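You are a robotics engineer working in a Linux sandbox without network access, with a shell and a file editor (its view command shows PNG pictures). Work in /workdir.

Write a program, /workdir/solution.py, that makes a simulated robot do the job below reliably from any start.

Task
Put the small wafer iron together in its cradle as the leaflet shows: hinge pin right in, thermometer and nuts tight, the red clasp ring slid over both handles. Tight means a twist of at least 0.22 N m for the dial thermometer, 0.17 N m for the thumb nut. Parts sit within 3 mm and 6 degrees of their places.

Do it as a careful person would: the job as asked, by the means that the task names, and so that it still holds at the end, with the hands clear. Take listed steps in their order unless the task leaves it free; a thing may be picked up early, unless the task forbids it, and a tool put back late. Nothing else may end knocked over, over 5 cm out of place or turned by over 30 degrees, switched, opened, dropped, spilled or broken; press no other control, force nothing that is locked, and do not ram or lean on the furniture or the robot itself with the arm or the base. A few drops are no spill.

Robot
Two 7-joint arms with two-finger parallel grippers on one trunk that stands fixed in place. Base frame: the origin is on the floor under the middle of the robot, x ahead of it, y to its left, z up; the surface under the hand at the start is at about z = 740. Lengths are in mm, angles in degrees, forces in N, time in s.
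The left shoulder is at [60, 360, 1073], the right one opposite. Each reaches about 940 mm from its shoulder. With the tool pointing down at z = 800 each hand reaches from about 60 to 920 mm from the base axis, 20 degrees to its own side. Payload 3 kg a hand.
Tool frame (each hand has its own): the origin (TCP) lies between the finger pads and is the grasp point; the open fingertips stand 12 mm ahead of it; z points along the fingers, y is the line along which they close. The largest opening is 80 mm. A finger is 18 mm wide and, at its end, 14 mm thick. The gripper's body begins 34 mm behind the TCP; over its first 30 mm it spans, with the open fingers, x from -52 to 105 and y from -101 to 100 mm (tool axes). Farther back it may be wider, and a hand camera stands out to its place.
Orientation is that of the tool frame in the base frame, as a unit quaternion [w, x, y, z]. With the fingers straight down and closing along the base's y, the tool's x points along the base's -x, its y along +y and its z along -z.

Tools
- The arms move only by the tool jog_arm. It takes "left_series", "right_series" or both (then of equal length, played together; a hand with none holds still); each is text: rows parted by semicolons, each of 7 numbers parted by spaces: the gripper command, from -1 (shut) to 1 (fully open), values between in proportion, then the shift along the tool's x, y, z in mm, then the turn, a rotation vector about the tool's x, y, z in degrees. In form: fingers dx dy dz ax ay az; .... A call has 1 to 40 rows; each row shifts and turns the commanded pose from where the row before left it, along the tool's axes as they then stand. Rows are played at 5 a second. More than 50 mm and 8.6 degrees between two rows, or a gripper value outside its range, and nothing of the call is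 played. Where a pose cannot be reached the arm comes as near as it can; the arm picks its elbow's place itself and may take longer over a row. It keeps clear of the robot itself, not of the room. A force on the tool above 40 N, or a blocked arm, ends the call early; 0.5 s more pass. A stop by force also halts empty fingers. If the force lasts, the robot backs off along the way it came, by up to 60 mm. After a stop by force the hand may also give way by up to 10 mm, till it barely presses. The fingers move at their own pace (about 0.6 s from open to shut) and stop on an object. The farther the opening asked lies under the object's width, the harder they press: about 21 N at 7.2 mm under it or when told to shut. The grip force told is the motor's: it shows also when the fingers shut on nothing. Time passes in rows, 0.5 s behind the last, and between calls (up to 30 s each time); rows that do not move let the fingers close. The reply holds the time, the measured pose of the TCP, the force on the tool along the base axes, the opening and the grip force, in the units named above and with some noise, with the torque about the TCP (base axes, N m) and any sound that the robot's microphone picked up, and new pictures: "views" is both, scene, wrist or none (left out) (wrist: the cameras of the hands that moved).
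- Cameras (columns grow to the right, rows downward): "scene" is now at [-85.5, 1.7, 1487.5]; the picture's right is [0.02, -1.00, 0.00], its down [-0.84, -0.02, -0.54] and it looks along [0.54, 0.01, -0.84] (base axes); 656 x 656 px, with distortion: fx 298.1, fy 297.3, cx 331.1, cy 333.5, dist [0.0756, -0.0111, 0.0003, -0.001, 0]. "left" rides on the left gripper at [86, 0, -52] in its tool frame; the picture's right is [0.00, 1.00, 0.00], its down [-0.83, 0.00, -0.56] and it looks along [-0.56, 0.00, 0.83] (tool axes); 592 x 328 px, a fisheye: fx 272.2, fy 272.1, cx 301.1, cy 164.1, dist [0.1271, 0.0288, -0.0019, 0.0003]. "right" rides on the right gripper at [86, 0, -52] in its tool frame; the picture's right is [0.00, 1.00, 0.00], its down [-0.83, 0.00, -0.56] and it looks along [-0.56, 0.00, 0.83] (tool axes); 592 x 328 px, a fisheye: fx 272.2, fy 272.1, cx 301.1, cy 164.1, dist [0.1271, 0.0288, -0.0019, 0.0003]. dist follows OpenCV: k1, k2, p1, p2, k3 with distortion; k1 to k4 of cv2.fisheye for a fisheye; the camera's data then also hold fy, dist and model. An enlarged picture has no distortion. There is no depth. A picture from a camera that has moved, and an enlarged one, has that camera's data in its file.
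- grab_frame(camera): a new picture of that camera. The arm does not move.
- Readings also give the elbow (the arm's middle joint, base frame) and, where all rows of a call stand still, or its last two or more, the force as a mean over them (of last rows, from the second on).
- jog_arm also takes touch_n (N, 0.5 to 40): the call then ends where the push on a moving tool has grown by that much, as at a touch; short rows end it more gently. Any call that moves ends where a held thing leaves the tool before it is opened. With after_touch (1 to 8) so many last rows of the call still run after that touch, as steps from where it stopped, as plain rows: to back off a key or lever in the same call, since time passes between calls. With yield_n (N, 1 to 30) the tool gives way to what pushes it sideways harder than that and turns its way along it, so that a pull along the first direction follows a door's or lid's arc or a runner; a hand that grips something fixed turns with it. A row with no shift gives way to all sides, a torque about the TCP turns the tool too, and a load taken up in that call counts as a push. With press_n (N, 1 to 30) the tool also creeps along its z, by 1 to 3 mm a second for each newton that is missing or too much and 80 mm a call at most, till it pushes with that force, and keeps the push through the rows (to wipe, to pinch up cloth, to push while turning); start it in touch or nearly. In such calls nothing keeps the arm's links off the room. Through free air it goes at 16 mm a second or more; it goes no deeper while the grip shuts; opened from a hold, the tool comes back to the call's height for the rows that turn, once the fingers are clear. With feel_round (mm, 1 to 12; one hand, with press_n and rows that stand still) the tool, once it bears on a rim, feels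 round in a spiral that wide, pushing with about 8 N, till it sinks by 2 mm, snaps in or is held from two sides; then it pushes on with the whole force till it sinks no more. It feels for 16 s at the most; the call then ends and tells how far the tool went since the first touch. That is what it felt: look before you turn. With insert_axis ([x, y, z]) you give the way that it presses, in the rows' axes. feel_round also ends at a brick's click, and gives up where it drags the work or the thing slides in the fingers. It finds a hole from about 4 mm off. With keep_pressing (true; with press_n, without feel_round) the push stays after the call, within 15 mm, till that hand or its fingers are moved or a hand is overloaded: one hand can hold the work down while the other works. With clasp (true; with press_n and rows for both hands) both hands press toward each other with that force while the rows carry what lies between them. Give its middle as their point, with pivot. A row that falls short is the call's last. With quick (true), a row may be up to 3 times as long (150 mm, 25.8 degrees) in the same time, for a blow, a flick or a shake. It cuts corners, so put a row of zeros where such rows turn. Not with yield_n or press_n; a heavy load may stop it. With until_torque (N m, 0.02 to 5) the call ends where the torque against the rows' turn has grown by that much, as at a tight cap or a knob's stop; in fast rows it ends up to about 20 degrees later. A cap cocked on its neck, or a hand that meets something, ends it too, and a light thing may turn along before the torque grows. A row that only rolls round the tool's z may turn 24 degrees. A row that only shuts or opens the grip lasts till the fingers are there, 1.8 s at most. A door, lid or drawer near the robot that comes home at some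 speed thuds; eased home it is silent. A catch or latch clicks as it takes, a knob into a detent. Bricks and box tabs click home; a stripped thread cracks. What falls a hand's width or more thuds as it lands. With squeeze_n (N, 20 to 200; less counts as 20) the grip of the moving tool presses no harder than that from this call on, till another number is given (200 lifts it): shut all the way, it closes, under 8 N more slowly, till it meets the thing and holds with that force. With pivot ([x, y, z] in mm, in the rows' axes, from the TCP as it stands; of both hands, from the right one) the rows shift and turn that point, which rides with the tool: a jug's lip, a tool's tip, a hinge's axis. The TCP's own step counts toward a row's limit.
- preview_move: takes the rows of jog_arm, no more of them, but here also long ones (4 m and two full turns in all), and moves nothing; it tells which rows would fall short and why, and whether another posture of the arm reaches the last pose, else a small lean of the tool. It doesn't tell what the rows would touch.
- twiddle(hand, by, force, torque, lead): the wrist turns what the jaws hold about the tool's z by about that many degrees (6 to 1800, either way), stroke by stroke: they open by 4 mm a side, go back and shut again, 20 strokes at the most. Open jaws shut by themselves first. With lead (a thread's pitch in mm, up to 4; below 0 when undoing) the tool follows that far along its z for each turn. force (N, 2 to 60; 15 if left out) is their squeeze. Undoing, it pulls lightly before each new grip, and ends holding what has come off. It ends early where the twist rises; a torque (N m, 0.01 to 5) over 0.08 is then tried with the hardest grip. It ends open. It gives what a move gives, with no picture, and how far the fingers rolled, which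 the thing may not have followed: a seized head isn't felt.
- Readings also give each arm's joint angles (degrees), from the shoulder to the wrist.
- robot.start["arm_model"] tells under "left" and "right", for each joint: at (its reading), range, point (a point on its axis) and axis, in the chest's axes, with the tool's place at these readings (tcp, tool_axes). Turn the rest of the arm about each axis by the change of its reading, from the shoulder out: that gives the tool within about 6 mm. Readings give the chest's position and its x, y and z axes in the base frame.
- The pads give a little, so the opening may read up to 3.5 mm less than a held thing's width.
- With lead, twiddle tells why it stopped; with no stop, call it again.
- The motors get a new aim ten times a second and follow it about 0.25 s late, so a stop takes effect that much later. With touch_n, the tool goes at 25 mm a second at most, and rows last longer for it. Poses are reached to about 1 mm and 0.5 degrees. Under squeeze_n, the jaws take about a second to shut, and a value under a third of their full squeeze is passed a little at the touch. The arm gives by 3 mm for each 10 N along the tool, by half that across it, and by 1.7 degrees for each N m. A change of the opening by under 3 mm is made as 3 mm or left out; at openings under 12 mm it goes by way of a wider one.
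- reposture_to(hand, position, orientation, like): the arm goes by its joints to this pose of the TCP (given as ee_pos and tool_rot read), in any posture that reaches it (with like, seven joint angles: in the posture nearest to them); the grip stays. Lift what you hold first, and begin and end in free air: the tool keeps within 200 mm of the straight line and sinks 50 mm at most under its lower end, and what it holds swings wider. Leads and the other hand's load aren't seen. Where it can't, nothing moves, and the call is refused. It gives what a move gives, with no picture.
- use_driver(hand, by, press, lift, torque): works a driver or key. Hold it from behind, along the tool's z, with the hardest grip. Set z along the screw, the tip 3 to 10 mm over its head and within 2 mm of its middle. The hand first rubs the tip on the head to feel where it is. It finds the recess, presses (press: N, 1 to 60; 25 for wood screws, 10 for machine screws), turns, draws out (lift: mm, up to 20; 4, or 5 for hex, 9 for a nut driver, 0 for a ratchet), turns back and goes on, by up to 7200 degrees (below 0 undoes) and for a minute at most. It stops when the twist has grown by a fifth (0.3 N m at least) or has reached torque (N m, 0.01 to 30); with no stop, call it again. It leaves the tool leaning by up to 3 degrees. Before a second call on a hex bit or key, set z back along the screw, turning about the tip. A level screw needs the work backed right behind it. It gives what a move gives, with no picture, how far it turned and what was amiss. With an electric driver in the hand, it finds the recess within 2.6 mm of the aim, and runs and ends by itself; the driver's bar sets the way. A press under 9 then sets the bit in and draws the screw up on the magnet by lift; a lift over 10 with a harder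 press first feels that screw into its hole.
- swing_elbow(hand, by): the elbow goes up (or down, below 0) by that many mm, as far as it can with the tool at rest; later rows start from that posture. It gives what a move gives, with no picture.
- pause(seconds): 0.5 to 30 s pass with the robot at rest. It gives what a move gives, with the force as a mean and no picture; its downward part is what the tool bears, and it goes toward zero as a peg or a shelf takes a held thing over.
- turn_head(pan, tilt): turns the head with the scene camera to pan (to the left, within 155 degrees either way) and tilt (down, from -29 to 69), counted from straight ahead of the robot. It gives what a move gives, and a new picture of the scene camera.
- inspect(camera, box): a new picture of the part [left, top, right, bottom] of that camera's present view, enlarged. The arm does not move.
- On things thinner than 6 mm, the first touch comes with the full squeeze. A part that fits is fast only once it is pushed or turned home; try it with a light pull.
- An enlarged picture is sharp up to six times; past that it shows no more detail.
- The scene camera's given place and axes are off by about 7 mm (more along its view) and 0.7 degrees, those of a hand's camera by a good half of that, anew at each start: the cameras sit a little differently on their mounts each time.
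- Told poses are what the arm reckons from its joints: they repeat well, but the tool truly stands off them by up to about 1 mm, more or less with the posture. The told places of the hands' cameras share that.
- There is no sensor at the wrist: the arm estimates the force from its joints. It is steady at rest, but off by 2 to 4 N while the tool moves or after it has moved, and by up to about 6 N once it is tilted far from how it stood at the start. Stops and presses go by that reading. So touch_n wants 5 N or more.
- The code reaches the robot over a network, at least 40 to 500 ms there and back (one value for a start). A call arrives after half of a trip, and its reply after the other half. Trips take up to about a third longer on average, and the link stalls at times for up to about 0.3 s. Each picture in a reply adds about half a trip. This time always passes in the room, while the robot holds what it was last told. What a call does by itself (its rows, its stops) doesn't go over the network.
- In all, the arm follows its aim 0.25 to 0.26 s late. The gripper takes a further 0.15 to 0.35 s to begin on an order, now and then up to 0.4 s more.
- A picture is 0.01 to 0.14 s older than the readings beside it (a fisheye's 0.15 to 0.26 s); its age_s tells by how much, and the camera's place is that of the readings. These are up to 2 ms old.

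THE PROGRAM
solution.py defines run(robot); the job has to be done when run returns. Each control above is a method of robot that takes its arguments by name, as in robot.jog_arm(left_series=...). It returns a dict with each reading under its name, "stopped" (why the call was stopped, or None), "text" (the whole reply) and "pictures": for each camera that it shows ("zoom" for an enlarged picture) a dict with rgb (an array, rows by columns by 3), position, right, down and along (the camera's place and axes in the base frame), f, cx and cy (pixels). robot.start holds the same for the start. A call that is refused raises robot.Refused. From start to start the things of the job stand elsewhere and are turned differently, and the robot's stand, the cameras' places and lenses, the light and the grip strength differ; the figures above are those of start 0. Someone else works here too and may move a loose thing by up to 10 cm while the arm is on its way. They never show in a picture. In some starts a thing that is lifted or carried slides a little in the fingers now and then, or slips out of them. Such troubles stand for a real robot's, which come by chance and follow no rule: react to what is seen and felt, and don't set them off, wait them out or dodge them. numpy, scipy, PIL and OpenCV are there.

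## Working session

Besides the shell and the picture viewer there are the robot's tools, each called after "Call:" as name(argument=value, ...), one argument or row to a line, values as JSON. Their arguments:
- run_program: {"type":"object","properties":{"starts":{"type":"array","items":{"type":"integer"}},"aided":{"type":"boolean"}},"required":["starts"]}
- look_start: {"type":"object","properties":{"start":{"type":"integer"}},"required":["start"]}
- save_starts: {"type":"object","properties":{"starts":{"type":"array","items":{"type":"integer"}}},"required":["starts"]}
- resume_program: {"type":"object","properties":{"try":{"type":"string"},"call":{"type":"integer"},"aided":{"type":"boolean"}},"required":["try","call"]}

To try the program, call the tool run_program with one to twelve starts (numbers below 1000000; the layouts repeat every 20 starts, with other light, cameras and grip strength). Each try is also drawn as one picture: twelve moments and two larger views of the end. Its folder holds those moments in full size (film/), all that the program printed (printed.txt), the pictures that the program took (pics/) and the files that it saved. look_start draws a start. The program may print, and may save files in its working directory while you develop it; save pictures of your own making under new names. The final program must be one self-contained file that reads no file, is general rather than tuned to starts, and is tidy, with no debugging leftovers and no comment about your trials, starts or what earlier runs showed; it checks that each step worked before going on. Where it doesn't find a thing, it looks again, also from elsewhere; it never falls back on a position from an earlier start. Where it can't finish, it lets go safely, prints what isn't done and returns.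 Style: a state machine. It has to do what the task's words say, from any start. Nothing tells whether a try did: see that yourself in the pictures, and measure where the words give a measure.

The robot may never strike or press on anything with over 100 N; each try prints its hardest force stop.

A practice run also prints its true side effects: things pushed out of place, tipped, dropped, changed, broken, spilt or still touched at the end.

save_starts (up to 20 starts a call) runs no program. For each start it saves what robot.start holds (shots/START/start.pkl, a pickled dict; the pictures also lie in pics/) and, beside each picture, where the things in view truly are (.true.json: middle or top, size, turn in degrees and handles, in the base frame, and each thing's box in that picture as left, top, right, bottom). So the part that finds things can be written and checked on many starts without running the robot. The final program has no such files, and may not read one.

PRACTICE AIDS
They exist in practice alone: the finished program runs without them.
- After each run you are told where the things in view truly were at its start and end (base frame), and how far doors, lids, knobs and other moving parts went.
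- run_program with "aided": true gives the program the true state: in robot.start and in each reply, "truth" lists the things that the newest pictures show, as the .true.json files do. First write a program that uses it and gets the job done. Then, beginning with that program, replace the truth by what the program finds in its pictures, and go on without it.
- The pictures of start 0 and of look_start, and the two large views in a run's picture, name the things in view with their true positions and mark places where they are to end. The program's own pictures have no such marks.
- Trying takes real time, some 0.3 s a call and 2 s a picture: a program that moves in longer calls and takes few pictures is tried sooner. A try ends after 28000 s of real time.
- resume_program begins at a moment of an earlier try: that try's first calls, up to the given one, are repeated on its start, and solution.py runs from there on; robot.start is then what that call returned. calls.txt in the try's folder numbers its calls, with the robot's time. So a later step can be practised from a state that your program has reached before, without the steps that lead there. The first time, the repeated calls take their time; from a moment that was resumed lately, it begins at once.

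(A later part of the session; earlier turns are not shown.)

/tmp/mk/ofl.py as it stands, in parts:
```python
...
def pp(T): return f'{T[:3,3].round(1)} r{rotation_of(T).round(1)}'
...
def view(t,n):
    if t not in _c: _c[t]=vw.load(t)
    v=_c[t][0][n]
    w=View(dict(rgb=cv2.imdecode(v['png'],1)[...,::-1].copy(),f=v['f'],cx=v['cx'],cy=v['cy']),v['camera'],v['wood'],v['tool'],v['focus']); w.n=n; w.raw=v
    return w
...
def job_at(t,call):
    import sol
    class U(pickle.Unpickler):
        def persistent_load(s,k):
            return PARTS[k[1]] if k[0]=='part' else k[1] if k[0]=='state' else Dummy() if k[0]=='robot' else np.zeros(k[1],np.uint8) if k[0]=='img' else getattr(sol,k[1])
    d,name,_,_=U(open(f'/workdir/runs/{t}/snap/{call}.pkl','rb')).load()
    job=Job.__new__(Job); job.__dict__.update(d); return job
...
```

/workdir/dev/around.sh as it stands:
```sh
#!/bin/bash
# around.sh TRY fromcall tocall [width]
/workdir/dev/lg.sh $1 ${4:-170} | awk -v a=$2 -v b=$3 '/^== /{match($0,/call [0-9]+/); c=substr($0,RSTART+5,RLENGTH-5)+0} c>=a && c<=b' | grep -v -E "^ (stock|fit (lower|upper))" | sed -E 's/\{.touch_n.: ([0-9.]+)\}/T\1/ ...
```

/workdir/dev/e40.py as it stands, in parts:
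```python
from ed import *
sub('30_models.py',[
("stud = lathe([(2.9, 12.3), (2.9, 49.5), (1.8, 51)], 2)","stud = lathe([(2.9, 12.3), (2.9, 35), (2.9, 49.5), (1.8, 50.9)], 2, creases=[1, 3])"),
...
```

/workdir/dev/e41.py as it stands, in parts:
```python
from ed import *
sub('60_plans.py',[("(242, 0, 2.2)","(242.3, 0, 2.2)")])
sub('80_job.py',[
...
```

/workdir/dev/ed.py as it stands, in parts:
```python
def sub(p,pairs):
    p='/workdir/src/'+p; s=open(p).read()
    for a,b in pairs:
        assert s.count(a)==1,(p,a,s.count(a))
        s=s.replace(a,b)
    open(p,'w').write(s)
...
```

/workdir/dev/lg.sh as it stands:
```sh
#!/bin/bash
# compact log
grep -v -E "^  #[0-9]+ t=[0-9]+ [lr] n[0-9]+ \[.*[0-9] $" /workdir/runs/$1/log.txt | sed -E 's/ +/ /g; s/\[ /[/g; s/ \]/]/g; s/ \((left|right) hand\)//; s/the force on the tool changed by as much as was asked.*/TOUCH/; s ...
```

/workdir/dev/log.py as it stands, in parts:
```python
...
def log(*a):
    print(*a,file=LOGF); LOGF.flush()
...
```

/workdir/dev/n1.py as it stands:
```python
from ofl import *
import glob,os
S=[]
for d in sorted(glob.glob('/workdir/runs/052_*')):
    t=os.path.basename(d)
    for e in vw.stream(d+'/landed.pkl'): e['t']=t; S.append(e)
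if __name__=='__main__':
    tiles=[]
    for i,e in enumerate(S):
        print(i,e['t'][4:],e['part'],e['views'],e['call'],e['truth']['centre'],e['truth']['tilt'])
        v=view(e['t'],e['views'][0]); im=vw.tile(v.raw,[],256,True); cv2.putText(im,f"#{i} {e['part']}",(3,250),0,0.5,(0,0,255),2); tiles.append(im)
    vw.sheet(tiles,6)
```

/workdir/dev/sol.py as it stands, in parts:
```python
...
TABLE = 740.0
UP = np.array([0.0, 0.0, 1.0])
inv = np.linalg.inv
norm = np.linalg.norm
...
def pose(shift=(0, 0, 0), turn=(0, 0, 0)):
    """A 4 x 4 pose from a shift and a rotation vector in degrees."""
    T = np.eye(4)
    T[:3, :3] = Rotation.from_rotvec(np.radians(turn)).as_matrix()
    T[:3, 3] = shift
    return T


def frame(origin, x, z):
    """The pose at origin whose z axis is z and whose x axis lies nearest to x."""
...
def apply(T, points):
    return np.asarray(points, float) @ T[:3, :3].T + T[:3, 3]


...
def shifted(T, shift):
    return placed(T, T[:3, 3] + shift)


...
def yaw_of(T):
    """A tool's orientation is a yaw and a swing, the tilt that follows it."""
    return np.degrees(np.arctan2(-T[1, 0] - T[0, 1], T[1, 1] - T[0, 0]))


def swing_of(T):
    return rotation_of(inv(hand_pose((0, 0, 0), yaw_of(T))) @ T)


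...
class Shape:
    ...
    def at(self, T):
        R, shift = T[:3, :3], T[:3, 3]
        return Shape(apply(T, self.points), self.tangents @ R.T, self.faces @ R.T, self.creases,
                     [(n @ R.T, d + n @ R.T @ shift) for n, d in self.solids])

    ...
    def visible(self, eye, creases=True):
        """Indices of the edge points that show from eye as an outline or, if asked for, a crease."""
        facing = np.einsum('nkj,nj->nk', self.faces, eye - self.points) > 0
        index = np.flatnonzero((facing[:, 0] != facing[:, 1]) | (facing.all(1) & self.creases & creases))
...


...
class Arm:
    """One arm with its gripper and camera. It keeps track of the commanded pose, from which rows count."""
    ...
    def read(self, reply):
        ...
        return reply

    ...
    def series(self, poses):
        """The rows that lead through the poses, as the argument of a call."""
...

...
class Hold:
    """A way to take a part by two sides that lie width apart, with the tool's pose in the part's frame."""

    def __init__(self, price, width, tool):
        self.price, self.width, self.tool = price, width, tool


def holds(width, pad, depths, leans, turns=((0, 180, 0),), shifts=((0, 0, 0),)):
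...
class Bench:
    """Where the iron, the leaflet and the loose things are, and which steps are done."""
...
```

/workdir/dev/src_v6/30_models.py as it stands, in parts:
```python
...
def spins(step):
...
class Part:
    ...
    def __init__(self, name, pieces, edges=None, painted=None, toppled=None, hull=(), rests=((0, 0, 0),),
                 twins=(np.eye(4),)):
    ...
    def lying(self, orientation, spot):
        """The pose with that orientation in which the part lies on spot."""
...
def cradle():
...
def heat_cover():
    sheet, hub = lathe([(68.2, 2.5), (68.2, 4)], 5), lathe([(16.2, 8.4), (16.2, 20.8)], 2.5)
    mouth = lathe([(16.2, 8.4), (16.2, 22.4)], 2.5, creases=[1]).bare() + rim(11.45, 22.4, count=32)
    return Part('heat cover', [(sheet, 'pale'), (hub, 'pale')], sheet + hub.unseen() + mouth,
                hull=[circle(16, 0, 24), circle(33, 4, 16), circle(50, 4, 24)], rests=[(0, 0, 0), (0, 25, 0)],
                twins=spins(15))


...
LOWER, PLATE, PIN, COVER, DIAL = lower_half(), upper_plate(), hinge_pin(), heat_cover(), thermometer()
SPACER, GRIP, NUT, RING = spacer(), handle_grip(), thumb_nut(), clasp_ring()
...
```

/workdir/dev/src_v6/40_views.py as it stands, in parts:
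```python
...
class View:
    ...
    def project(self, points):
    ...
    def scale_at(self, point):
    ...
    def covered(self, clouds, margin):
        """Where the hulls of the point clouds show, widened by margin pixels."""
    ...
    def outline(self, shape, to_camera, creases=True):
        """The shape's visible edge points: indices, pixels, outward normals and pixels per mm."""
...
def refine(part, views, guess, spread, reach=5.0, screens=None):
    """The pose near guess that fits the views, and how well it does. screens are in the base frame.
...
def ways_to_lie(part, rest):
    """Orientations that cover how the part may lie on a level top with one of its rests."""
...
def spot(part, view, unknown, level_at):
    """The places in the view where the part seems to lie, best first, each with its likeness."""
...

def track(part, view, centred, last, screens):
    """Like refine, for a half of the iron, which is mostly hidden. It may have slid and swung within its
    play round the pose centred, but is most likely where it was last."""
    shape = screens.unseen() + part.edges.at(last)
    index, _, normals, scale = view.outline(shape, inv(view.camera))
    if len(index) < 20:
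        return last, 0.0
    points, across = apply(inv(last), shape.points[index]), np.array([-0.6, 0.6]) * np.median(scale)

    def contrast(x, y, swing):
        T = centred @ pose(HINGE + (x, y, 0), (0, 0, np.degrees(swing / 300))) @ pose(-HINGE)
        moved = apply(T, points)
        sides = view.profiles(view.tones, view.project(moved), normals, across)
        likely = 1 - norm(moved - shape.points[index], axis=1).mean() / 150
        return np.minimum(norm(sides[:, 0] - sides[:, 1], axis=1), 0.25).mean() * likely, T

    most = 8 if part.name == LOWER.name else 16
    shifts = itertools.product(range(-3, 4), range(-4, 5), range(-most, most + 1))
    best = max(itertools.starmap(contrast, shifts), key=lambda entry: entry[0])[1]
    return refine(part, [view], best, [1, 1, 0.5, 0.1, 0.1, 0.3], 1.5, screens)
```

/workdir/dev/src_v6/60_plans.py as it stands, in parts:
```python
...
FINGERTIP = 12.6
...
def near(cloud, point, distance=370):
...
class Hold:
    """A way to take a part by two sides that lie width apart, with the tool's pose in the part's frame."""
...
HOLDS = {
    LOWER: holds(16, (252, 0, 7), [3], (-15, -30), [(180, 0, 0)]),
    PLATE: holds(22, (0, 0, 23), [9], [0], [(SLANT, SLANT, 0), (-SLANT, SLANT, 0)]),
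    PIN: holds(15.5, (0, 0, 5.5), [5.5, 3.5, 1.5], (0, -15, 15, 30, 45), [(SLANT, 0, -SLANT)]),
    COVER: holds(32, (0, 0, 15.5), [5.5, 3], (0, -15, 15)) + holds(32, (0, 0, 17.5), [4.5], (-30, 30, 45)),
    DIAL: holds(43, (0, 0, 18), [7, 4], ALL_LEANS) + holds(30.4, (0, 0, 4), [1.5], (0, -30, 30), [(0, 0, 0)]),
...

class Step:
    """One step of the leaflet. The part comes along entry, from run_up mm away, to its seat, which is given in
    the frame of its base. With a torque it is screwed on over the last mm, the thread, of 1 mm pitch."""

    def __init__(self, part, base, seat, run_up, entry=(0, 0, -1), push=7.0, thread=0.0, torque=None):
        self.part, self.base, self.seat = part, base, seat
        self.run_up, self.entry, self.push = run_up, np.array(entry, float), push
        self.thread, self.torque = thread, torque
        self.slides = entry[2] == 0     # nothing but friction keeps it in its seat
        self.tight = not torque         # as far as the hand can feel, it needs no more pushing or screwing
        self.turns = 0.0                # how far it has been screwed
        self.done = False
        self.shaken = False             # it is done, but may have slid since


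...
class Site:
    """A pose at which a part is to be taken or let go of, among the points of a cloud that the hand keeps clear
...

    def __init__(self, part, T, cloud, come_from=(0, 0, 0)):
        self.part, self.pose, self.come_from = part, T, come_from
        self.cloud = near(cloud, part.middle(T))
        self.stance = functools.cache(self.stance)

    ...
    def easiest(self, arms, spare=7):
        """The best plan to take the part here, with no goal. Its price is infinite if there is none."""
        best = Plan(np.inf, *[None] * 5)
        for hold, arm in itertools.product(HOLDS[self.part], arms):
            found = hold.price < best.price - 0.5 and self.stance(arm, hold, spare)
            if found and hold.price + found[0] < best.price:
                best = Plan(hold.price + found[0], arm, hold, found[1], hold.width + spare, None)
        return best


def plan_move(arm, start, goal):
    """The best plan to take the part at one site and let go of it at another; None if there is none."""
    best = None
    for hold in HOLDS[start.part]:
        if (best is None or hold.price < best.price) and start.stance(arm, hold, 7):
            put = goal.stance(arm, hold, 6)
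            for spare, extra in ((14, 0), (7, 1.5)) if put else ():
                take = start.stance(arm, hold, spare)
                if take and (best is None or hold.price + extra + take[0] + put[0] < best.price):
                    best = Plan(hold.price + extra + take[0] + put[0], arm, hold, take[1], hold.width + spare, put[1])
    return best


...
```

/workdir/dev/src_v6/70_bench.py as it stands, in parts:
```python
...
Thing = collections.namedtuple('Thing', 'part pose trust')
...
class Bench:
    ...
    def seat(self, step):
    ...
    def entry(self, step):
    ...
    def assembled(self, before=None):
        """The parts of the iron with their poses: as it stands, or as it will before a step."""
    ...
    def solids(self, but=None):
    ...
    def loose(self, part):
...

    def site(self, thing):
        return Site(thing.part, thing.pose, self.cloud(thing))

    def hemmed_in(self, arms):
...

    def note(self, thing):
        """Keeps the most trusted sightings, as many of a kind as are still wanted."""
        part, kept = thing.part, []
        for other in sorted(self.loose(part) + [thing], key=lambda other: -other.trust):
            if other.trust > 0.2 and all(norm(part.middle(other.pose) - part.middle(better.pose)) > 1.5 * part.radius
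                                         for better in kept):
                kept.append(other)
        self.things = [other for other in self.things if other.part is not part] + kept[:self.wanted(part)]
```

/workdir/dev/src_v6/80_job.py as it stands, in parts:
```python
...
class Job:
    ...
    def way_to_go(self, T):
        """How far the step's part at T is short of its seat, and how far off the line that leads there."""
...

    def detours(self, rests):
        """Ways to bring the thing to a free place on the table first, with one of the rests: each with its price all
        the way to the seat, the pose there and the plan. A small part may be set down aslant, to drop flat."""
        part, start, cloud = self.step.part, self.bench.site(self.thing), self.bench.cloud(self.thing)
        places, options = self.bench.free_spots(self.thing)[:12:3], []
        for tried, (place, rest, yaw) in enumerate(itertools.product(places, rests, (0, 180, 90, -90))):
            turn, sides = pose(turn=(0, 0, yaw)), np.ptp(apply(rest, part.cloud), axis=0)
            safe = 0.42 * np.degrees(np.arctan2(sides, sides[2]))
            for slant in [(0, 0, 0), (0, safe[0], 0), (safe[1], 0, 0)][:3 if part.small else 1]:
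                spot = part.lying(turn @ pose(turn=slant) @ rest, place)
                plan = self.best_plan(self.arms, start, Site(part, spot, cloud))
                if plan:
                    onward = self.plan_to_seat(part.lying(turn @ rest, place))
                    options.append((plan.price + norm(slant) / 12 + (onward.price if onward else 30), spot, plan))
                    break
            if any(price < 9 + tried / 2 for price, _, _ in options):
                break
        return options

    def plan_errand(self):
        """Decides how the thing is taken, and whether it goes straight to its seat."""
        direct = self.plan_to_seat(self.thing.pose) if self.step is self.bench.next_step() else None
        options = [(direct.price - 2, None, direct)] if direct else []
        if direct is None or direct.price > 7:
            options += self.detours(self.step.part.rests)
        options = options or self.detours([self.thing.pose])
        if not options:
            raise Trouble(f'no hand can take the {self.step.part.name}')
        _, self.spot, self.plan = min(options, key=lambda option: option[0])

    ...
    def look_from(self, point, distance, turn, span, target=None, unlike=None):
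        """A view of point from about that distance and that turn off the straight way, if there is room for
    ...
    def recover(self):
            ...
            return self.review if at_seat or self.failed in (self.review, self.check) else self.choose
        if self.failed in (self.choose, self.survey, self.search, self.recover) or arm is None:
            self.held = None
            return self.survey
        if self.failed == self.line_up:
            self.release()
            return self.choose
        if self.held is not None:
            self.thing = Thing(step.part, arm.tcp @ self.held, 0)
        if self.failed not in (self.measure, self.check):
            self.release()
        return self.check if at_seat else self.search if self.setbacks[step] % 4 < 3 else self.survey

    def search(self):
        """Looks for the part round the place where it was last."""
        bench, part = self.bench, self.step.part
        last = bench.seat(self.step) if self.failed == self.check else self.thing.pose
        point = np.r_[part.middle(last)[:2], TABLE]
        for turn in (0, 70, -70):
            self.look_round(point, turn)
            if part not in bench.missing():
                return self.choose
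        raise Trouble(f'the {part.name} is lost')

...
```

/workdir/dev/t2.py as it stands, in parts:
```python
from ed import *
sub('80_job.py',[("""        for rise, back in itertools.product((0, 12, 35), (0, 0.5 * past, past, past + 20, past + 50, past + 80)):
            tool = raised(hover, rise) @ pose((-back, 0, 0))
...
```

```bash
cd /workdir/dev && cat > e50.py <<'E'
from ed import *
sub('30_models.py',[("rests=[(0, 0, 0), (0, 25, 0)],\n                twins=spins(15))","rests=[(0, a, 0) for a in (0, 12, 25)],\n                twins=spins(15))")]) if False else None
sub('40_views.py',[('''def track(part, view, centred, last, screens):''','''def salience(part, view, fresh, T, shifts):
    """For each shift of the pose T, how much of the part's edges meets a contrast where the view is fresh."""
    index, _, normals, scale = view.outline(part.edges.at(T), inv(view.camera))
    if len(index) == 0:
        return np.zeros(len(shifts))
    some = slice(0, None, len(index) // 80 + 1)
    pixels = view.project(apply(T, part.edges.points[index[some]]) + shifts[:, None])

    def sample(image, aside):
        xy = pixels + aside * (normals * scale[:, None])[some]
        return cv2.remap(image, np.float32(xy), None, cv2.INTER_LINEAR, borderMode=cv2.BORDER_REPLICATE)

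    contrast = norm(sample(view.tones, 1) - sample(view.tones, -1), axis=2)
    return (np.minimum(contrast / 0.15, 1) * sample(np.float32(fresh), 0)).mean(1)


def track(part, view, centred, last, screens):''')])
sub('60_plans.py',[('''class Step:
''','''def askew(part):
    """The part's holds, turned about the tool's axis: they are less sure, but may get it out of a corner."""
    ways = []
    for hold, angle in itertools.product(HOLDS[part], (15, -15, 30, -30)):
        tool = hold.tool @ pose(turn=(0, 0, angle))
        x, y, z = apply(inv(tool), part.cloud).T
        between = y[(abs(x) < 9.5) & (z < FINGERTIP)]
        middle = pose((0, (between.min() + between.max()) / 2, 0))
        ways.append(Hold(hold.price + abs(angle) / 10, np.ptp(between), tool @ middle))
    return sorted(ways, key=lambda hold: hold.price)


class Step:
'''),
('''    def __init__(self, part, T, cloud, come_from=(0, 0, 0)):
        self.part, self.pose, self.come_from = part, T, come_from
''','''    def __init__(self, part, T, cloud, come_from=(0, 0, 0), ways=None):
        self.part, self.pose, self.come_from, self.holds = part, T, come_from, ways or HOLDS[part]
'''),
("itertools.product(HOLDS[self.part], arms)","itertools.product(self.holds, arms)"),
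("for hold in HOLDS[start.part]:","for hold in start.holds:")])
sub('70_bench.py',[('''    def site(self, thing):
        return Site(thing.part, thing.pose, self.cloud(thing))
''','''    def site(self, thing, ways=None):
        return Site(thing.part, thing.pose, self.cloud(thing), ways=ways)
'''),
('''    def note(self, thing):''','''    def perches(self, step, point):
        """How the step's part may have come to rest on the iron near point: poses, each with its shifts."""
        part, corner = step.part, np.r_[point[:2] - 500, 0]
        yield self.seat(step), -np.arange(step.run_up)[:, None] * self.entry(step)
        heights = np.full((1000, 1000), TABLE)
        hulls = [hull - corner for other, T in self.assembled() for hull in other.hulls(T)]
        for hull in sorted(hulls, key=lambda hull: hull[:, 2].max()):
            cv2.fillConvexPoly(heights, cv2.convexHull(np.int32(hull[:, :2])), hull[:, 2].max())
        grid = np.array(list(itertools.product(range(-60, 61, 2), range(-60, 61, 2), [0])))
        for rest in part.rests:
            for T in (part.lying(way, point) for way in ways_to_lie(part, rest)):
                x, y, z = (apply(T, part.cloud[::len(part.cloud) // 120 + 1]) + grid[:, None] - corner).T
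                lift = (heights[np.int32(y), np.int32(x)] - z).max(0)
                aloft = point[2] + lift > TABLE + 5
                if aloft.any():
                    yield T, (grid + lift[:, None] * UP)[aloft]

    def note_perched(self, step, views, point):
        """Notes the step's part if edges that are not the iron's own show it lying on the iron near point.
        Tells whether they do."""
        part = step.part
        iron = sum(other.edges.at(T) for other, T in self.assembled()) + cradle().at(self.bases[LOWER])
        fresh = [~view.covered(iron.points[iron.visible(view.eye), None], 1.2 * view.scale_at(point)) for view in views]

        def best_of(T, shifts=np.zeros((1, 3))):
            scores = np.mean([salience(part, view, mask, T, shifts) for view, mask in zip(views, fresh)], 0)
            return scores.max(), shifted(T, shifts[scores.argmax()])

        guesses = sorted(itertools.starmap(best_of, self.perches(step, point)), key=lambda guess: -guess[0])
        fits = [refine(part, views, T, [3, 3, 3, 8, 8, 8], reach, self.solids())
                for _, T in guesses[:6] for reach in (1.9, 4)]
        evidence, T = max(((match * best_of(T)[0], T) for T, match in fits), key=lambda fit: fit[0])
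        if evidence > 0.35:
            self.note(Thing(part, T, 1.0))
        return evidence > 0.35

    def note(self, thing):''')])
sub('80_job.py',[('''    def detours(self, rests):
        """Ways to bring the thing to a free place on the table first, with one of the rests: each with its price all
        the way to the seat, the pose there and the plan. A small part may be set down aslant, to drop flat."""
        part, start, cloud = self.step.part, self.bench.site(self.thing), self.bench.cloud(self.thing)
''','''    def detours(self, rests, ways=None):
        """Ways to bring the thing to a free place on the table first, with one of the rests: each with its price all
        the way to the seat, the pose there and the plan. A small part may be set down aslant, to drop flat."""
        part, start, cloud = self.step.part, self.bench.site(self.thing, ways), self.bench.cloud(self.thing)
'''),
('''        options = options or self.detours([self.thing.pose])
''','''        options = options or self.detours([self.thing.pose]) or self.detours([self.thing.pose], askew(self.step.part))
'''),
('''            self.thing = Thing(step.part, arm.tcp @ self.held, 0)
''','''            self.thing = Thing(step.part, arm.tcp @ self.held, 0)
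            at_seat = at_seat or self.way_to_go(self.thing.pose)[1] < 20    # it may have dropped into place
'''),
('''        """Looks for the part round the place where it was last."""
        bench, part = self.bench, self.step.part
        last = bench.seat(self.step) if self.failed == self.check else self.thing.pose
        point = np.r_[part.middle(last)[:2], TABLE]
''','''        """Looks for the part round the place where it was last: on the iron, if that is near, and on the table."""
        bench, part = self.bench, self.step.part
        last = bench.seat(self.step) if self.failed == self.check else self.thing.pose
        point = np.r_[part.middle(last)[:2], TABLE]
        if len(near(apply(bench.bases[LOWER], LOWER.cloud), point, 70)):
            aloft, distance, span = point + 50 * UP, 200 + part.radius / 2, 160 + 2 * part.radius
            views = list(filter(None, (self.look_from(aloft, distance, turn, span) for turn in (0, 70, -70))))
            if len(views) > 1 and bench.note_perched(self.step, views, aloft):
                return self.choose
''')])
E
python3 e50.py && cd .. && dev/build.sh && awk 'length>120' solution.py; cd dev && cat > n5.py <<'E'
from n1 import *
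for i in map(int,sys.argv[1:]) if sys.argv[1:] else range(len(S)):
    e=S[i]; job=job_at(e['t'],e['call']); part=job.step.part; b=job.bench; truth=np.array(e['truth']['centre'])
    views=[view(e['t'],n) for n in e['views']]; t0=time.time(); b.things=[t for t in b.things if t.part is not part]
    nr=len(near(apply(b.bases[LOWER],LOWER.cloud),np.r_[e['point'][:2],TABLE],70))
    ok=b.note_perched(job.step,views,e['point'])
    print(i,part.name[:9],'ON ' if truth[2]>770 else 'off','near',nr,ok,[(part.middle(t.pose)-truth).round(0) for t in b.loose(part)],round(time.time()-t0,1),flush=True)
E
cat > n6.py <<'E'
from ofl import *
import os
for part in (PLATE,PIN,COVER,DIAL,SPACER,GRIP,NUT,RING):
    t0=time.time(); w=askew(part); print(part.name,len(w),np.round(np.percentile([h.width for h in w],[0,25,50,75,100]),1),round(time.time()-t0,2))
def last_snap(t,lo,hi):
    return [c for c in sorted(int(f[:-4]) for f in os.listdir(f'/workdir/runs/{t}/snap')) if lo<=c<=hi]
for t,c in (('052_start229',441),('050_start216',528),('050_start214',184)):
    job=job_at(t,last_snap(t,c,c+5)[0]); th=job.thing; part=th.part; b=job.bench
    job.thing=min(b.loose(part),key=lambda o:norm(o.pose[:3,3]-th.pose[:3,3])); t0=time.time()
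    try: job.plan_errand(); p=job.plan; print(t,p.price,p.arm.side,p.hold.width,p.opening,pp(p.take),round(yaw_of(p.take)),swing_of(p.take),'spot',job.spot[:3,3],time.time()-t0)
    except Trouble as e: print(t,e,time.time()-t0)
E
(python3 n5.py > /tmp/a.txt 2>&1 & python3 n6.py; wait); cat /tmp/a.txt
```

```text
upper plate 8 [22.2 22.2 22.3 22.3 22.3] 0.0
hinge pin 60 [18.2 19.1 19.7 21.4 21.4] 0.0
heat cover 36 [32.5 33.  86.  86.2 86.7] 0.0
thermometer 100 [30.5 42.8 43.4 43.8 43.9] 0.01
spacer 244 [13.7 16.9 17.5 18.3 18.9] 0.01
handle grip 360 [33.8 34.7 36.  41.3 43.9] 0.02
thumb nut 360 [16.9 23.  23.7 24.2 24.4] 0.02
clasp ring 968 [18.5 27.  28.6 31.3 36.1] 0.06
052_start229 5.811762676997541 left 20.775442847711155 34.775442847711155 [729.7  29.2 759.9] r[ 49.6 173.    0. ] -32 [-0. -0.  0.] spot [441.22  39.59 751.3 ] 14.413146495819092
050_start216 11.344084783996987 right 23.79798229809409 37.79798229809409 [ 672.5 -242.7  762.2] r[-61.8 141.6  25.8] 47 [ -7.76 -28.98   0.  ] spot [488.7 -52.8 751.3] 8.247828483581543
050_start214 6.666518682949588 right 21.43027805149979 35.43027805149979 [ 531.1 -180.6  758. ] r[  58.3 -164.    -1.7] 39 [-3.04  5.27 -0.  ] spot [447.34 -50.86 749.56] 3.064371347427368
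0 thumb nut off near 774 False [] 2.5
1 thumb nut ON  near 726 True [array([-0., -0., -0.])] 2.7
2 handle gr off near 743 False [] 2.6
3 thumb nut ON  near 780 True [array([-0., -0.,  0.])] 2.9
4 thumb nut off near 713 False [] 2.7
5 heat cove ON  near 891 True [array([-1.,  0., -0.])] 4.0
6 thermomet off near 452 False [] 5.5
7 spacer ON  near 808 False [] 1.9
8 spacer off near 772 False [] 2.1
9 handle gr off near 689 False [] 2.6
10 thumb nut ON  near 808 True [array([ 0., -0., -0.])] 2.5
11 thumb nut ON  near 728 True [array([-0., -0., -0.])] 2.4
12 hinge pin ON  near 302 True [array([-0., -1., -0.])] 5.4
13 heat cove ON  near 739 True [array([-1.,  0.,  0.])] 3.7
14 thermomet off near 269 False [] 6.7
15 spacer ON  near 821 True [array([ 0., -1., -0.])] 1.8
16 spacer ON  near 729 False [] 1.9
17 handle gr ON  near 778 True [array([-0.,  0., -0.])] 2.9
18 thumb nut off near 745 False [] 2.5
19 thumb nut ON  near 654 True [array([-0.,  0.,  0.])] 2.5
20 thermomet ON  near 0 True [array([-0., -1., -1.])] 6.4
21 spacer ON  near 823 False [] 1.7
22 spacer ON  near 728 False [] 2.0
23 handle gr ON  near 798 True [array([-0.,  0., -1.])] 2.8
24 thumb nut off near 805 False [] 2.4
```

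```bash
cd /workdir/dev && cat > e51.py <<'E'
from ed import *
sub('80_job.py',[("LOWER.cloud), point, 70))","LOWER.cloud), point, 90))")])
sub('60_plans.py',[("""        middle = pose((0, (between.min() + between.max()) / 2, 0))
        ways.append(Hold(hold.price + abs(angle) / 10, np.ptp(between), tool @ middle))
""","""        if np.ptp(between) < hold.width + 20:
            middle = pose((0, (between.min() + between.max()) / 2, 0))
            ways.append(Hold(hold.price + abs(angle) / 10, np.ptp(between), tool @ middle))
""")])
E
python3 e51.py; cd ..; ls runs/052_start229/snap | sort -n | awk '$1+0>410 && $1+0<445' | tr '\n' ' '; dev/resume.sh 052_start229 430 h6.py
```

```text
414.pkl 418.pkl 430.pkl 432.pkl 441.pkl 443.pkl 
```

Call:
resume_program(
  try="052_start229",
  call=430,
)

```text
start 229: the program ran to its end; ended at 1094 s after 69 calls; force stops 0; side effects: none; picture: runs/054_start229/film.png
truly, at the start (base frame, mm): upper baking plate middle [460.0, 324.0, 766.0], turned -95.0 degrees; hinge pin middle [446.0, -76.0, 756.0], turned -87.0 degrees; heat cover middle [664.0, 363.0, 751.0], turned 90.0 degrees; handle grip middle [760.0, -276.0, 747.0], turned 114.0 degrees; clasp ring middle [545.0, -365.0, 754.0], turned -32.0 degrees; heat spacer middle [670.0, -107.0, 745.0], turned 171.0 degrees; heat spacer middle [421.0, 61.0, 745.0], turned -75.0 degrees; dial thermometer middle [735.0, -159.0, 752.0], turned 90.0 degrees; thumb nut middle [471.0, -160.0, 754.0], turned 105.0 degrees; thumb nut middle [514.0, -201.0, 754.0], turned -75.0 degrees; iron parts board middle [452.0, -140.0, 746.0], turned -87.0 degrees; small iron lower half middle [642.0, 95.0, 779.0], turned -90.0 degrees; burner cap middle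 [462.0, 635.0, 748.0], turned -90.0 degrees; pan support middle [592.0, 677.0, 775.0], turned -90.0 degrees; pan support middle [632.0, 677.0, 775.0], turned -90.0 degrees; leaflet middle [892.0, 149.0, 873.0], turned -102.0 degrees
truly, at the end (base frame, mm): upper baking plate middle [638.0, 93.0, 801.0], turned -92.0 degrees; hinge pin middle [638.0, 269.0, 784.0], turned -92.0 degrees; heat cover middle [641.0, 174.0, 799.0], turned 73.0 degrees; handle grip middle [633.0, 0.0, 805.0], turned 87.0 degrees; clasp ring middle [545.0, -365.0, 754.0], turned -32.0 degrees; heat spacer middle [634.0, 31.0, 793.0], turned 137.0 degrees; heat spacer middle [632.0, -30.0, 793.0], turned -63.0 degrees; dial thermometer middle [641.0, 175.0, 822.0], turned 21.0 degrees; thumb nut middle [635.0, 30.0, 818.0], turned 102.0 degrees; thumb nut middle [720.0, 37.0, 752.0], turned 148.0 degrees; small iron lower half middle [642.0, 95.0, 779.0], turned -91.0 degrees; iron parts board middle [452.0, -140.0, 746.0], turned -87.0 degrees; leaflet middle [892.0, 149.0, 873.0], turned -102.0 degrees; take-home box left back ear middle [439.0, -724.0, 741.0], turned to 0.0 degrees (shut 90.0, open 0.0); take-home box left lid wing middle [448.0, -618.0, 741.0], turned to 0.0 degrees (shut 90.0, open 0.0); take-home box left side middle [439.0, -832.0, 741.0], turned to 0.0 degrees (shut 90.0, open 0.0)
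truly, parts that move: take-home box left back ear turns from 90 (shut) to 0 (open) degrees: 0 at the start, 0 to 0 on the way, 0 at the end; take-home box left lid wing turns from 90 (shut) to 0 (open) degrees: 0 at the start, 0 to 0 on the way, 0 at the end; take-home box left side turns from 90 (shut) to 0 (open) degrees: 0 at the start, 0 to 0 on the way, 0 at the end; take-home box back wall turns from 90 (shut) to 0 (open) degrees: -0 at the start, -0 to -0 on the way, -0 at the end; take-home box lid turns from 90 (shut) to 0 (open) degrees: 0 at the start, 0 to 0 on the way, 0 at the end; take-home box lid flap turns from 90 (shut) to 0 (open) degrees: 0 at the start, 0 to 0 on the way, 0 at the end
[447] grasp: the fingers missed the thumb nut
```

```bash
cd /workdir && dev/around.sh 054_start229 430 510 200 | grep -v -E "None$|stock" | cut -c1-190 | head -90; tail -3 runs/054_start229/log.txt | cut -c1-200
```

```text
== choose thumb nut @430
== measure thumb nut @432
 plan thumb nut 0.9s left 5.9 open 34.775442847711155 take [730. 29. 760.] yaw -32 sw [-0. -0.] put [524. 34. 760.] yaw -32 sw [-0. -0.]
 plan thumb nut 0.6s left 8.4 open 34.775442847711155 take [730. 29. 760.] yaw -32 sw [-0. -0.] put [523. 36. 760.] yaw 148 sw [-8. 13.]
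 plan thumb nut 1.0s left 9.6 open 36.5 take [515. 30. 761.] yaw -152 sw [0. 45.] put [632. 38. 827.] yaw -46 sw [-0. -45.]
 plan thumb nut 0.0s left 7.2 open 34.775442847711155 take [730. 29. 760.] yaw -32 sw [-0. -0.] put [522. 33. 760.] yaw 58 sw [7. -13.]
 plan thumb nut 0.2s left 6.3 open 34.775442847711155 take [730. 29. 760.] yaw -32 sw [-0. -0.] put [522. 33. 760.] yaw -122 sw [-8. 13.]
 plan thumb nut 0.0s left 6.0 open 34.775442847711155 take [730. 29. 760.] yaw -32 sw [-0. -0.] put [444. 34. 760.] yaw -32 sw [-0. -0.]
 plan thumb nut 0.6s left 10.1 open 36.5 take [453. 39. 761.] yaw 28 sw [0. 45.] put [632. 38. 827.] yaw -46 sw [-0. -45.]
 plan thumb nut 0.0s left 6.7 open 34.775442847711155 take [730. 29. 760.] yaw -32 sw [-0. -0.] put [444. 34. 760.] yaw 148 sw [-0. -0.]
 plan thumb nut 0.8s left 9.6 open 36.5 take [435. 30. 761.] yaw -152 sw [0. 45.] put [632. 38. 827.] yaw -46 sw [-0. -45.]
 plan thumb nut 0.0s left 6.9 open 34.775442847711155 take [730. 29. 760.] yaw -32 sw [-0. -0.] put [444. 34. 760.] yaw 58 sw [-0. -0.]
 plan thumb nut 0.4s right 9.6 open 36.5 take [439. 43. 761.] yaw 118 sw [0. 45.] put [632. 24. 827.] yaw 44 sw [0. -45.]
 plan thumb nut 0.0s left 5.8 open 34.775442847711155 take [730. 29. 760.] yaw -32 sw [-0. -0.] put [444. 34. 760.] yaw -122 sw [-0. -0.]
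 plan thumb nut 0.4s left 9.2 open 36.5 take [449. 25. 761.] yaw -62 sw [0. 45.] put [632. 38. 827.] yaw -46 sw [-0. -45.]
 plan thumb nut 0.0s left 5.9 open 34.775442847711155 take [730. 29. 760.] yaw -32 sw [-0. -0.] put [484. 94. 760.] yaw -32 sw [-0. -0.]
 plan thumb nut 0.0s left 6.8 open 34.775442847711155 take [730. 29. 760.] yaw -32 sw [-0. -0.] put [484. 94. 760.] yaw 148 sw [-0. -0.]
 plan thumb nut 0.8s left 9.7 open 36.5 take [475. 90. 761.] yaw -152 sw [0. 45.] put [632. 38. 827.] yaw -46 sw [-0. -45.]
 plan thumb nut 0.0s left 6.8 open 34.775442847711155 take [730. 29. 760.] yaw -32 sw [-0. -0.] put [484. 94. 760.] yaw 58 sw [-0. -0.]
 plan thumb nut 0.5s right 9.5 open 36.5 take [479. 103. 761.] yaw 118 sw [0. 45.] put [632. 24. 827.] yaw 44 sw [0. -45.]
 plan thumb nut 0.0s left 5.9 open 34.775442847711155 take [730. 29. 760.] yaw -32 sw [-0. -0.] put [484. 94. 760.] yaw -122 sw [-0. -0.]
 plan thumb nut 0.5s left 10.9 open 36.5 take [489. 85. 761.] yaw -62 sw [0. 45.] put [632. 38. 827.] yaw -46 sw [-0. -45.]
 plan thumb nut 0.0s left 5.9 open 34.775442847711155 take [730. 29. 760.] yaw -32 sw [-0. -0.] put [444. 124. 760.] yaw -32 sw [-0. -0.]
 best thumb nut [106, 107] [729.9 29.3 751.4] z [0.88 0.47 0.01] 0.93 of [0.93 0.93 0.93] 
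== grasp thumb nut @441
 fit thumb nut [108] [-0.43 -0.04 -0.01 0. -0. 0.] 0.89
 fit thumb nut [108] [-0.43 -0.04 -0.01 0. -0. 0.] 0.88
 #446 t=838 l n13 T8 [729.8 29.2 759.6] err [0.34 -0.09 -0.35] [0.2 -0.1 0.1] F [1.2 -0.1 1.5] J [2 68 36 68 -42 56 12] w 35.0 0.1 
!! trouble the fingers missed the thumb nut
== recover thumb nut @447
== search thumb nut @451
 fit thumb nut [109, 110, 111] [0.18 0.41 -0.72 4.45 2.35 -0.47 0.04 0.02 0. 0.06 -0.04 0.02] 0.24
 fit thumb nut [109, 110, 111] [-0.57 -0.52 0.47 2.02 0.88 1.11 -0.03 0. 0. 0. 0. -0.] 0.21
 fit thumb nut [109, 110, 111] [0.21 -0.41 0.25 -0.56 -0.12 -5.09 -0.02 -0.02 -0. 0.01 -0.02 0.01] 0.18
 fit thumb nut [109, 110, 111] [0.04 -0.23 0.2 -0.13 0.13 -3.38 -0.01 0. 0. 0.03 -0.02 0.01] 0.16
 fit thumb nut [109, 110, 111] [-0.32 0.25 0.37 0.67 -0.49 0.28 0.04 0.02 0. -0.01 0.01 -0.01] 0.17
 fit thumb nut [109, 110, 111] [-0.32 0.26 0.32 1.08 -0.61 0.18 0.02 0.02 0. -0.01 0.01 -0.01] 0.16
 fit thumb nut [109, 110, 111] [-0.03 0.05 -0.06 0.07 -0.15 1.64 0.01 -0.02 -0. -0.01 -0.02 0.02] 0.21
 fit thumb nut [109, 110, 111] [0.01 -0.02 0.04 -0.4 -0.35 1.97 -0. -0.01 -0. 0. -0.02 0.01] 0.21
 fit thumb nut [109, 110, 111] [-0.73 0.27 -0.19 0.01 -1.15 0.04 0. -0. 0. 0. -0. 0.] 0.12
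 fit thumb nut [109, 110, 111] [-0.72 0.27 -0.21 0.03 -1.2 0.05 0. -0. 0. 0. -0. 0.] 0.12
== choose thumb nut @463
 plan thumb nut 0.0s left 0.1 open 36.5 take [471. -161. 763.] yaw -90 sw [-0. 0.] put [639. 31. 826.] yaw -76 sw [-0. -0.]
== measure thumb nut @463
 plan thumb nut 0.0s left 0.1 open 36.5 take [470. -161. 763.] yaw -90 sw [-0. 0.] put [639. 31. 826.] yaw -76 sw [-0. -0.]
 best thumb nut [114, 115] [470.2 -161.1 754.] z [-0. -0. 1.] 0.95 of [0.95 0.95 0.95] 
== grasp thumb nut @472
 fit thumb nut [116] [-0.05 0.51 0.01 -0. -0. -0.] 0.96
 fit thumb nut [116] [-0.05 0.51 0.01 -0. -0. -0.] 0.96
 #477 t=882 l n13 T8 [469.8 -161.5 764.2] err [-0.3 -0.86 1.09] [-0.2 0.3 -0.2] F [1. 0.4 1.1] J [12 61 47 95 -55 51 -8] w 36.8 0.0 
== carry thumb nut @479
 gauge thumb nut [117] [0.1 -0.3 0.2] [-0.1 -0.2 -0.] 0.97
 track upper plate [118] [-0.79 -0.33 -0.07] [0.01 -0. -1.23] 0.73 0.5s
== push thumb nut @490
 #491 t=901 l n20 T7.0 [639.3 29. 833.9] err [0.52 0.13 16.11] [-0.5 0. -0.1] F [0.5 0.3 0.8] J [-12 53 49 97 -48 54 -20] w 22.0 34.8 TOUCH
== tighten thumb nut @491
 #494 t=968 twiddle {'hand': 'left', 'by': 1800, 'lead': 1.0, 'torque': 0.22100000000000003} | fingers rolled: 1070.0 | strokes: 7
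 #495 t=1030 twiddle {'hand': 'left', 'by': 1800, 'lead': 1.0, 'torque': 0.22100000000000003} | fingers rolled: 900.0 | strokes: 6
 #496 t=1091 twiddle {'hand': 'left', 'by': 946, 'lead': 1.0, 'torque': 0.22100000000000003} | fingers rolled: 482.0 | strokes: 7 | stopped: the twist at the wrist rose to the torque asked f
== check thumb nut @498
 track upper plate [119] [-0.78 -0.79 0.04] [-0.01 -0.01 -2.71] 0.7 0.5s
 best thumb nut [119] [633.7 29.4 818.3] z [-0. -0. 1.] 0.9 of [0.9 0.9 0.89] [0.6 0.7]
== choose thumb nut @499
    fit upper plate [119] [ 0.01 -0.    0.   -0.   -0.    0.  ] 0.73
    best thumb nut [119] [633.7  29.4 818.3] z [-0. -0.  1.] 0.9 of [0.9  0.9  0.89] [0.6 0.7]
== choose thumb nut (call 499)
```

```bash
cd /workdir && grep -E "^  #44[5-9]|^  #45[01]" runs/054_start229/log.txt | sed -E 's/ +/ /g' | cut -c1-200; grep -n "hold.width\|\.width" src/*.py | grep -v "self.width\|arm.width)" | cut -c1-170
```

```text
 #445 t=835 l n3 [729.7 29.4 792.1] err [0.24 0.11 0.15] [ 0.2 -0.1 0.1] F [ 0.6 -0.1 2. ] J [ 1 65 38 70 -41 58 13] w 35.0 0.1 
 #446 t=838 l n13 {'touch_n': 8} [729.8 29.2 759.6] err [ 0.34 -0.09 -0.35] [ 0.2 -0.1 0.1] F [ 1.2 -0.1 1.5] J [ 2 68 36 68 -42 56 12] w 35.0 0.1 
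 #447 t=839 l n1 [729.8 29.2 759.6] err [ 0.34 -0.09 -0.35] [ 0.2 -0.1 0.1] F [ 1.2 -0.1 1.5] J [ 2 68 36 68 -42 56 12] w 12.0 34.7 
 #450 t=842 l n1 [729.8 29.2 759.6] err [0. 0. 0.] [0. 0. 0.] F [ 1.2 -0.1 1.5] J [ 2 68 36 68 -42 56 12] w 26.8 0.1 
 #451 t=844 l n6 [730. 29.4 804.5] err [ 0.25 0.37 -0.1 ] [ 0. 0. -0.] F [ 1.1 -0.1 0.2] J [ 0 64 40 71 -42 60 13] w 26.8 0.0 
src/60_plans.py:79:        if np.ptp(between) < hold.width + 20:
src/60_plans.py:122:        boxes = hand_boxes(hold.width, hold.width + spare)
src/60_plans.py:143:                best = Plan(hold.price + found[0], arm, hold, found[1], hold.width + spare, None)
src/60_plans.py:156:                    best = Plan(hold.price + extra + take[0] + put[0], arm, hold, take[1], hold.width + spare, put[1])
src/80_job.py:53:        boxes = hand_boxes(self.arm.width, max(self.arm.width, self.arm.opening))
src/80_job.py:111:        self.arm.set_opening(max(self.arm.width, self.plan.hold.width + 6))
src/80_job.py:385:        if abs(arm.width - plan.hold.width + 0.5) > 3:
src/80_job.py:465:            arm.set_opening(hold.width + 8)
src/80_job.py:532:        lined_up = abs(arm.width - hold.width) < 2.5
src/80_job.py:571:        if self.held is not None and arm.width > 2.5:
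src/80_job.py:575:            if arm.width < 0.75 * self.plan.hold.width:     # it hangs lower now, by a thinner place
```

```bash
cd /workdir/dev && cat > e52.py <<'E'
from ed import *
sub('60_plans.py',[('''    """A way to take a part by two sides that lie width apart, with the tool's pose in the part's frame."""

    def __init__(self, price, width, tool):
        self.price, self.width, self.tool = price, width, tool
''','''    """A way to take a part by two sides that lie width apart, with the tool's pose in the part's frame.
    A part that is taken askew may turn square in the fingers, which then shut to the least width."""

    def __init__(self, price, width, tool, least=None):
        self.price, self.width, self.tool, self.least = price, width, tool, min(width, least or width)
'''),("np.ptp(between), tool @ middle))","np.ptp(between), tool @ middle, hold.width))")])
sub('80_job.py',[("if abs(arm.width - plan.hold.width + 0.5) > 3:","if not plan.hold.least - 3.5 <= arm.width <= plan.hold.width + 2.5:"),
("0.75 * self.plan.hold.width:     #","0.75 * self.plan.hold.least:     #")])
E
python3 e52.py; cd ..; cat > dev/h8.py <<'E'
# practice only: lets go of parts over the iron to exercise the recovery
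MAXTROUBLE=8.5
DROPPED=set(); CUR={}
def over_iron(job,T):
    b=job.bench; p=job.step.part.middle(T@job.held); r=0.5*job.step.part.radius if job.step.part is COVER else 3
    for part,P in b.assembled():
        for h in part.hulls(P):
            if cv2.pointPolygonTest(cv2.convexHull(np.float32(h[:,:2])),(float(p[0]),float(p[1])),True)>-r: return True
    return False
_play2=Arm.play
def _drop_play(self,poses,**o):
    job,state=CUR.get('job'),CUR.get('state')
    if job and job.held is not None and not o and state=='carry' and job.step not in DROPPED and self.opening==0 and job.bench.steps.index(job.step)>=CUR['first']:
        rng=CUR['rng']
        ks=[k for k,T in enumerate(poses) if over_iron(job,T)]
        if not ks: return _play2(self,poses,**o)
        k=ks[min(len(ks)-1,int(rng.integers(0,2)))]
        DROPPED.add(job.step)
        _play2(self,poses[:k+1]+poses[k:k+1])
        if rng.random()<0.5: _play2(self,[shifted(self.aim,np.r_[rng.uniform(-1,1)*4,rng.uniform(-1,1)*22,0])]*2)
        rows=self.series([self.aim]*2)[self.side+'_series'].split('; ')
        rows=[f'{(self.width+4)/40-1:.4f} '+r.split(' ',1)[1] for r in rows]
        self.read(self.robot.jog_arm(**{self.side+'_series':'; '.join(rows)})); self.aim=self.tcp
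        _play2(self,[self.aim])
        p=job.step.part.middle(self.tcp@job.held).round()
        log('DROP',job.step.part.name,p); print('DROP',job.step.part.name,p,end=' ')
        return 'the held thing left the tool'
    return _play2(self,poses,**o)
Arm.play=_drop_play
_np=Bench.note_perched
def _npl(self,step,views,point):
    QUIET[0]=1; ok=_np(self,step,views,point); QUIET[0]=0
    t=max(self.loose(step.part),key=lambda t:t.trust) if ok else None
    log('    perched',[v.n for v in views],ok and pp(t.pose)); ok and print('  perched',step.part.middle(t.pose).round())
    return ok
Bench.note_perched=_npl
_drive=drive
def drive(job,state,until=None):
    rng=np.random.default_rng(int(abs(job.arms[0].tcp[:3,3].sum())*10))
    CUR.update(job=job,rng=rng,first=int(rng.choice([1,1,2,2,3])))
    def watch(job,state): CUR['state']=state.__name__; return False
    return _drive(job,state,watch)
E
dev/build.sh log.py h8.py; awk 'length>120' dev/sol.py; (cd dev; timeout 200 python3 mock.py 0 2 15 | tail -4 | cut -c1-200)
```

```text
2 0 OK 18s 
15 0 OK 14s 
```

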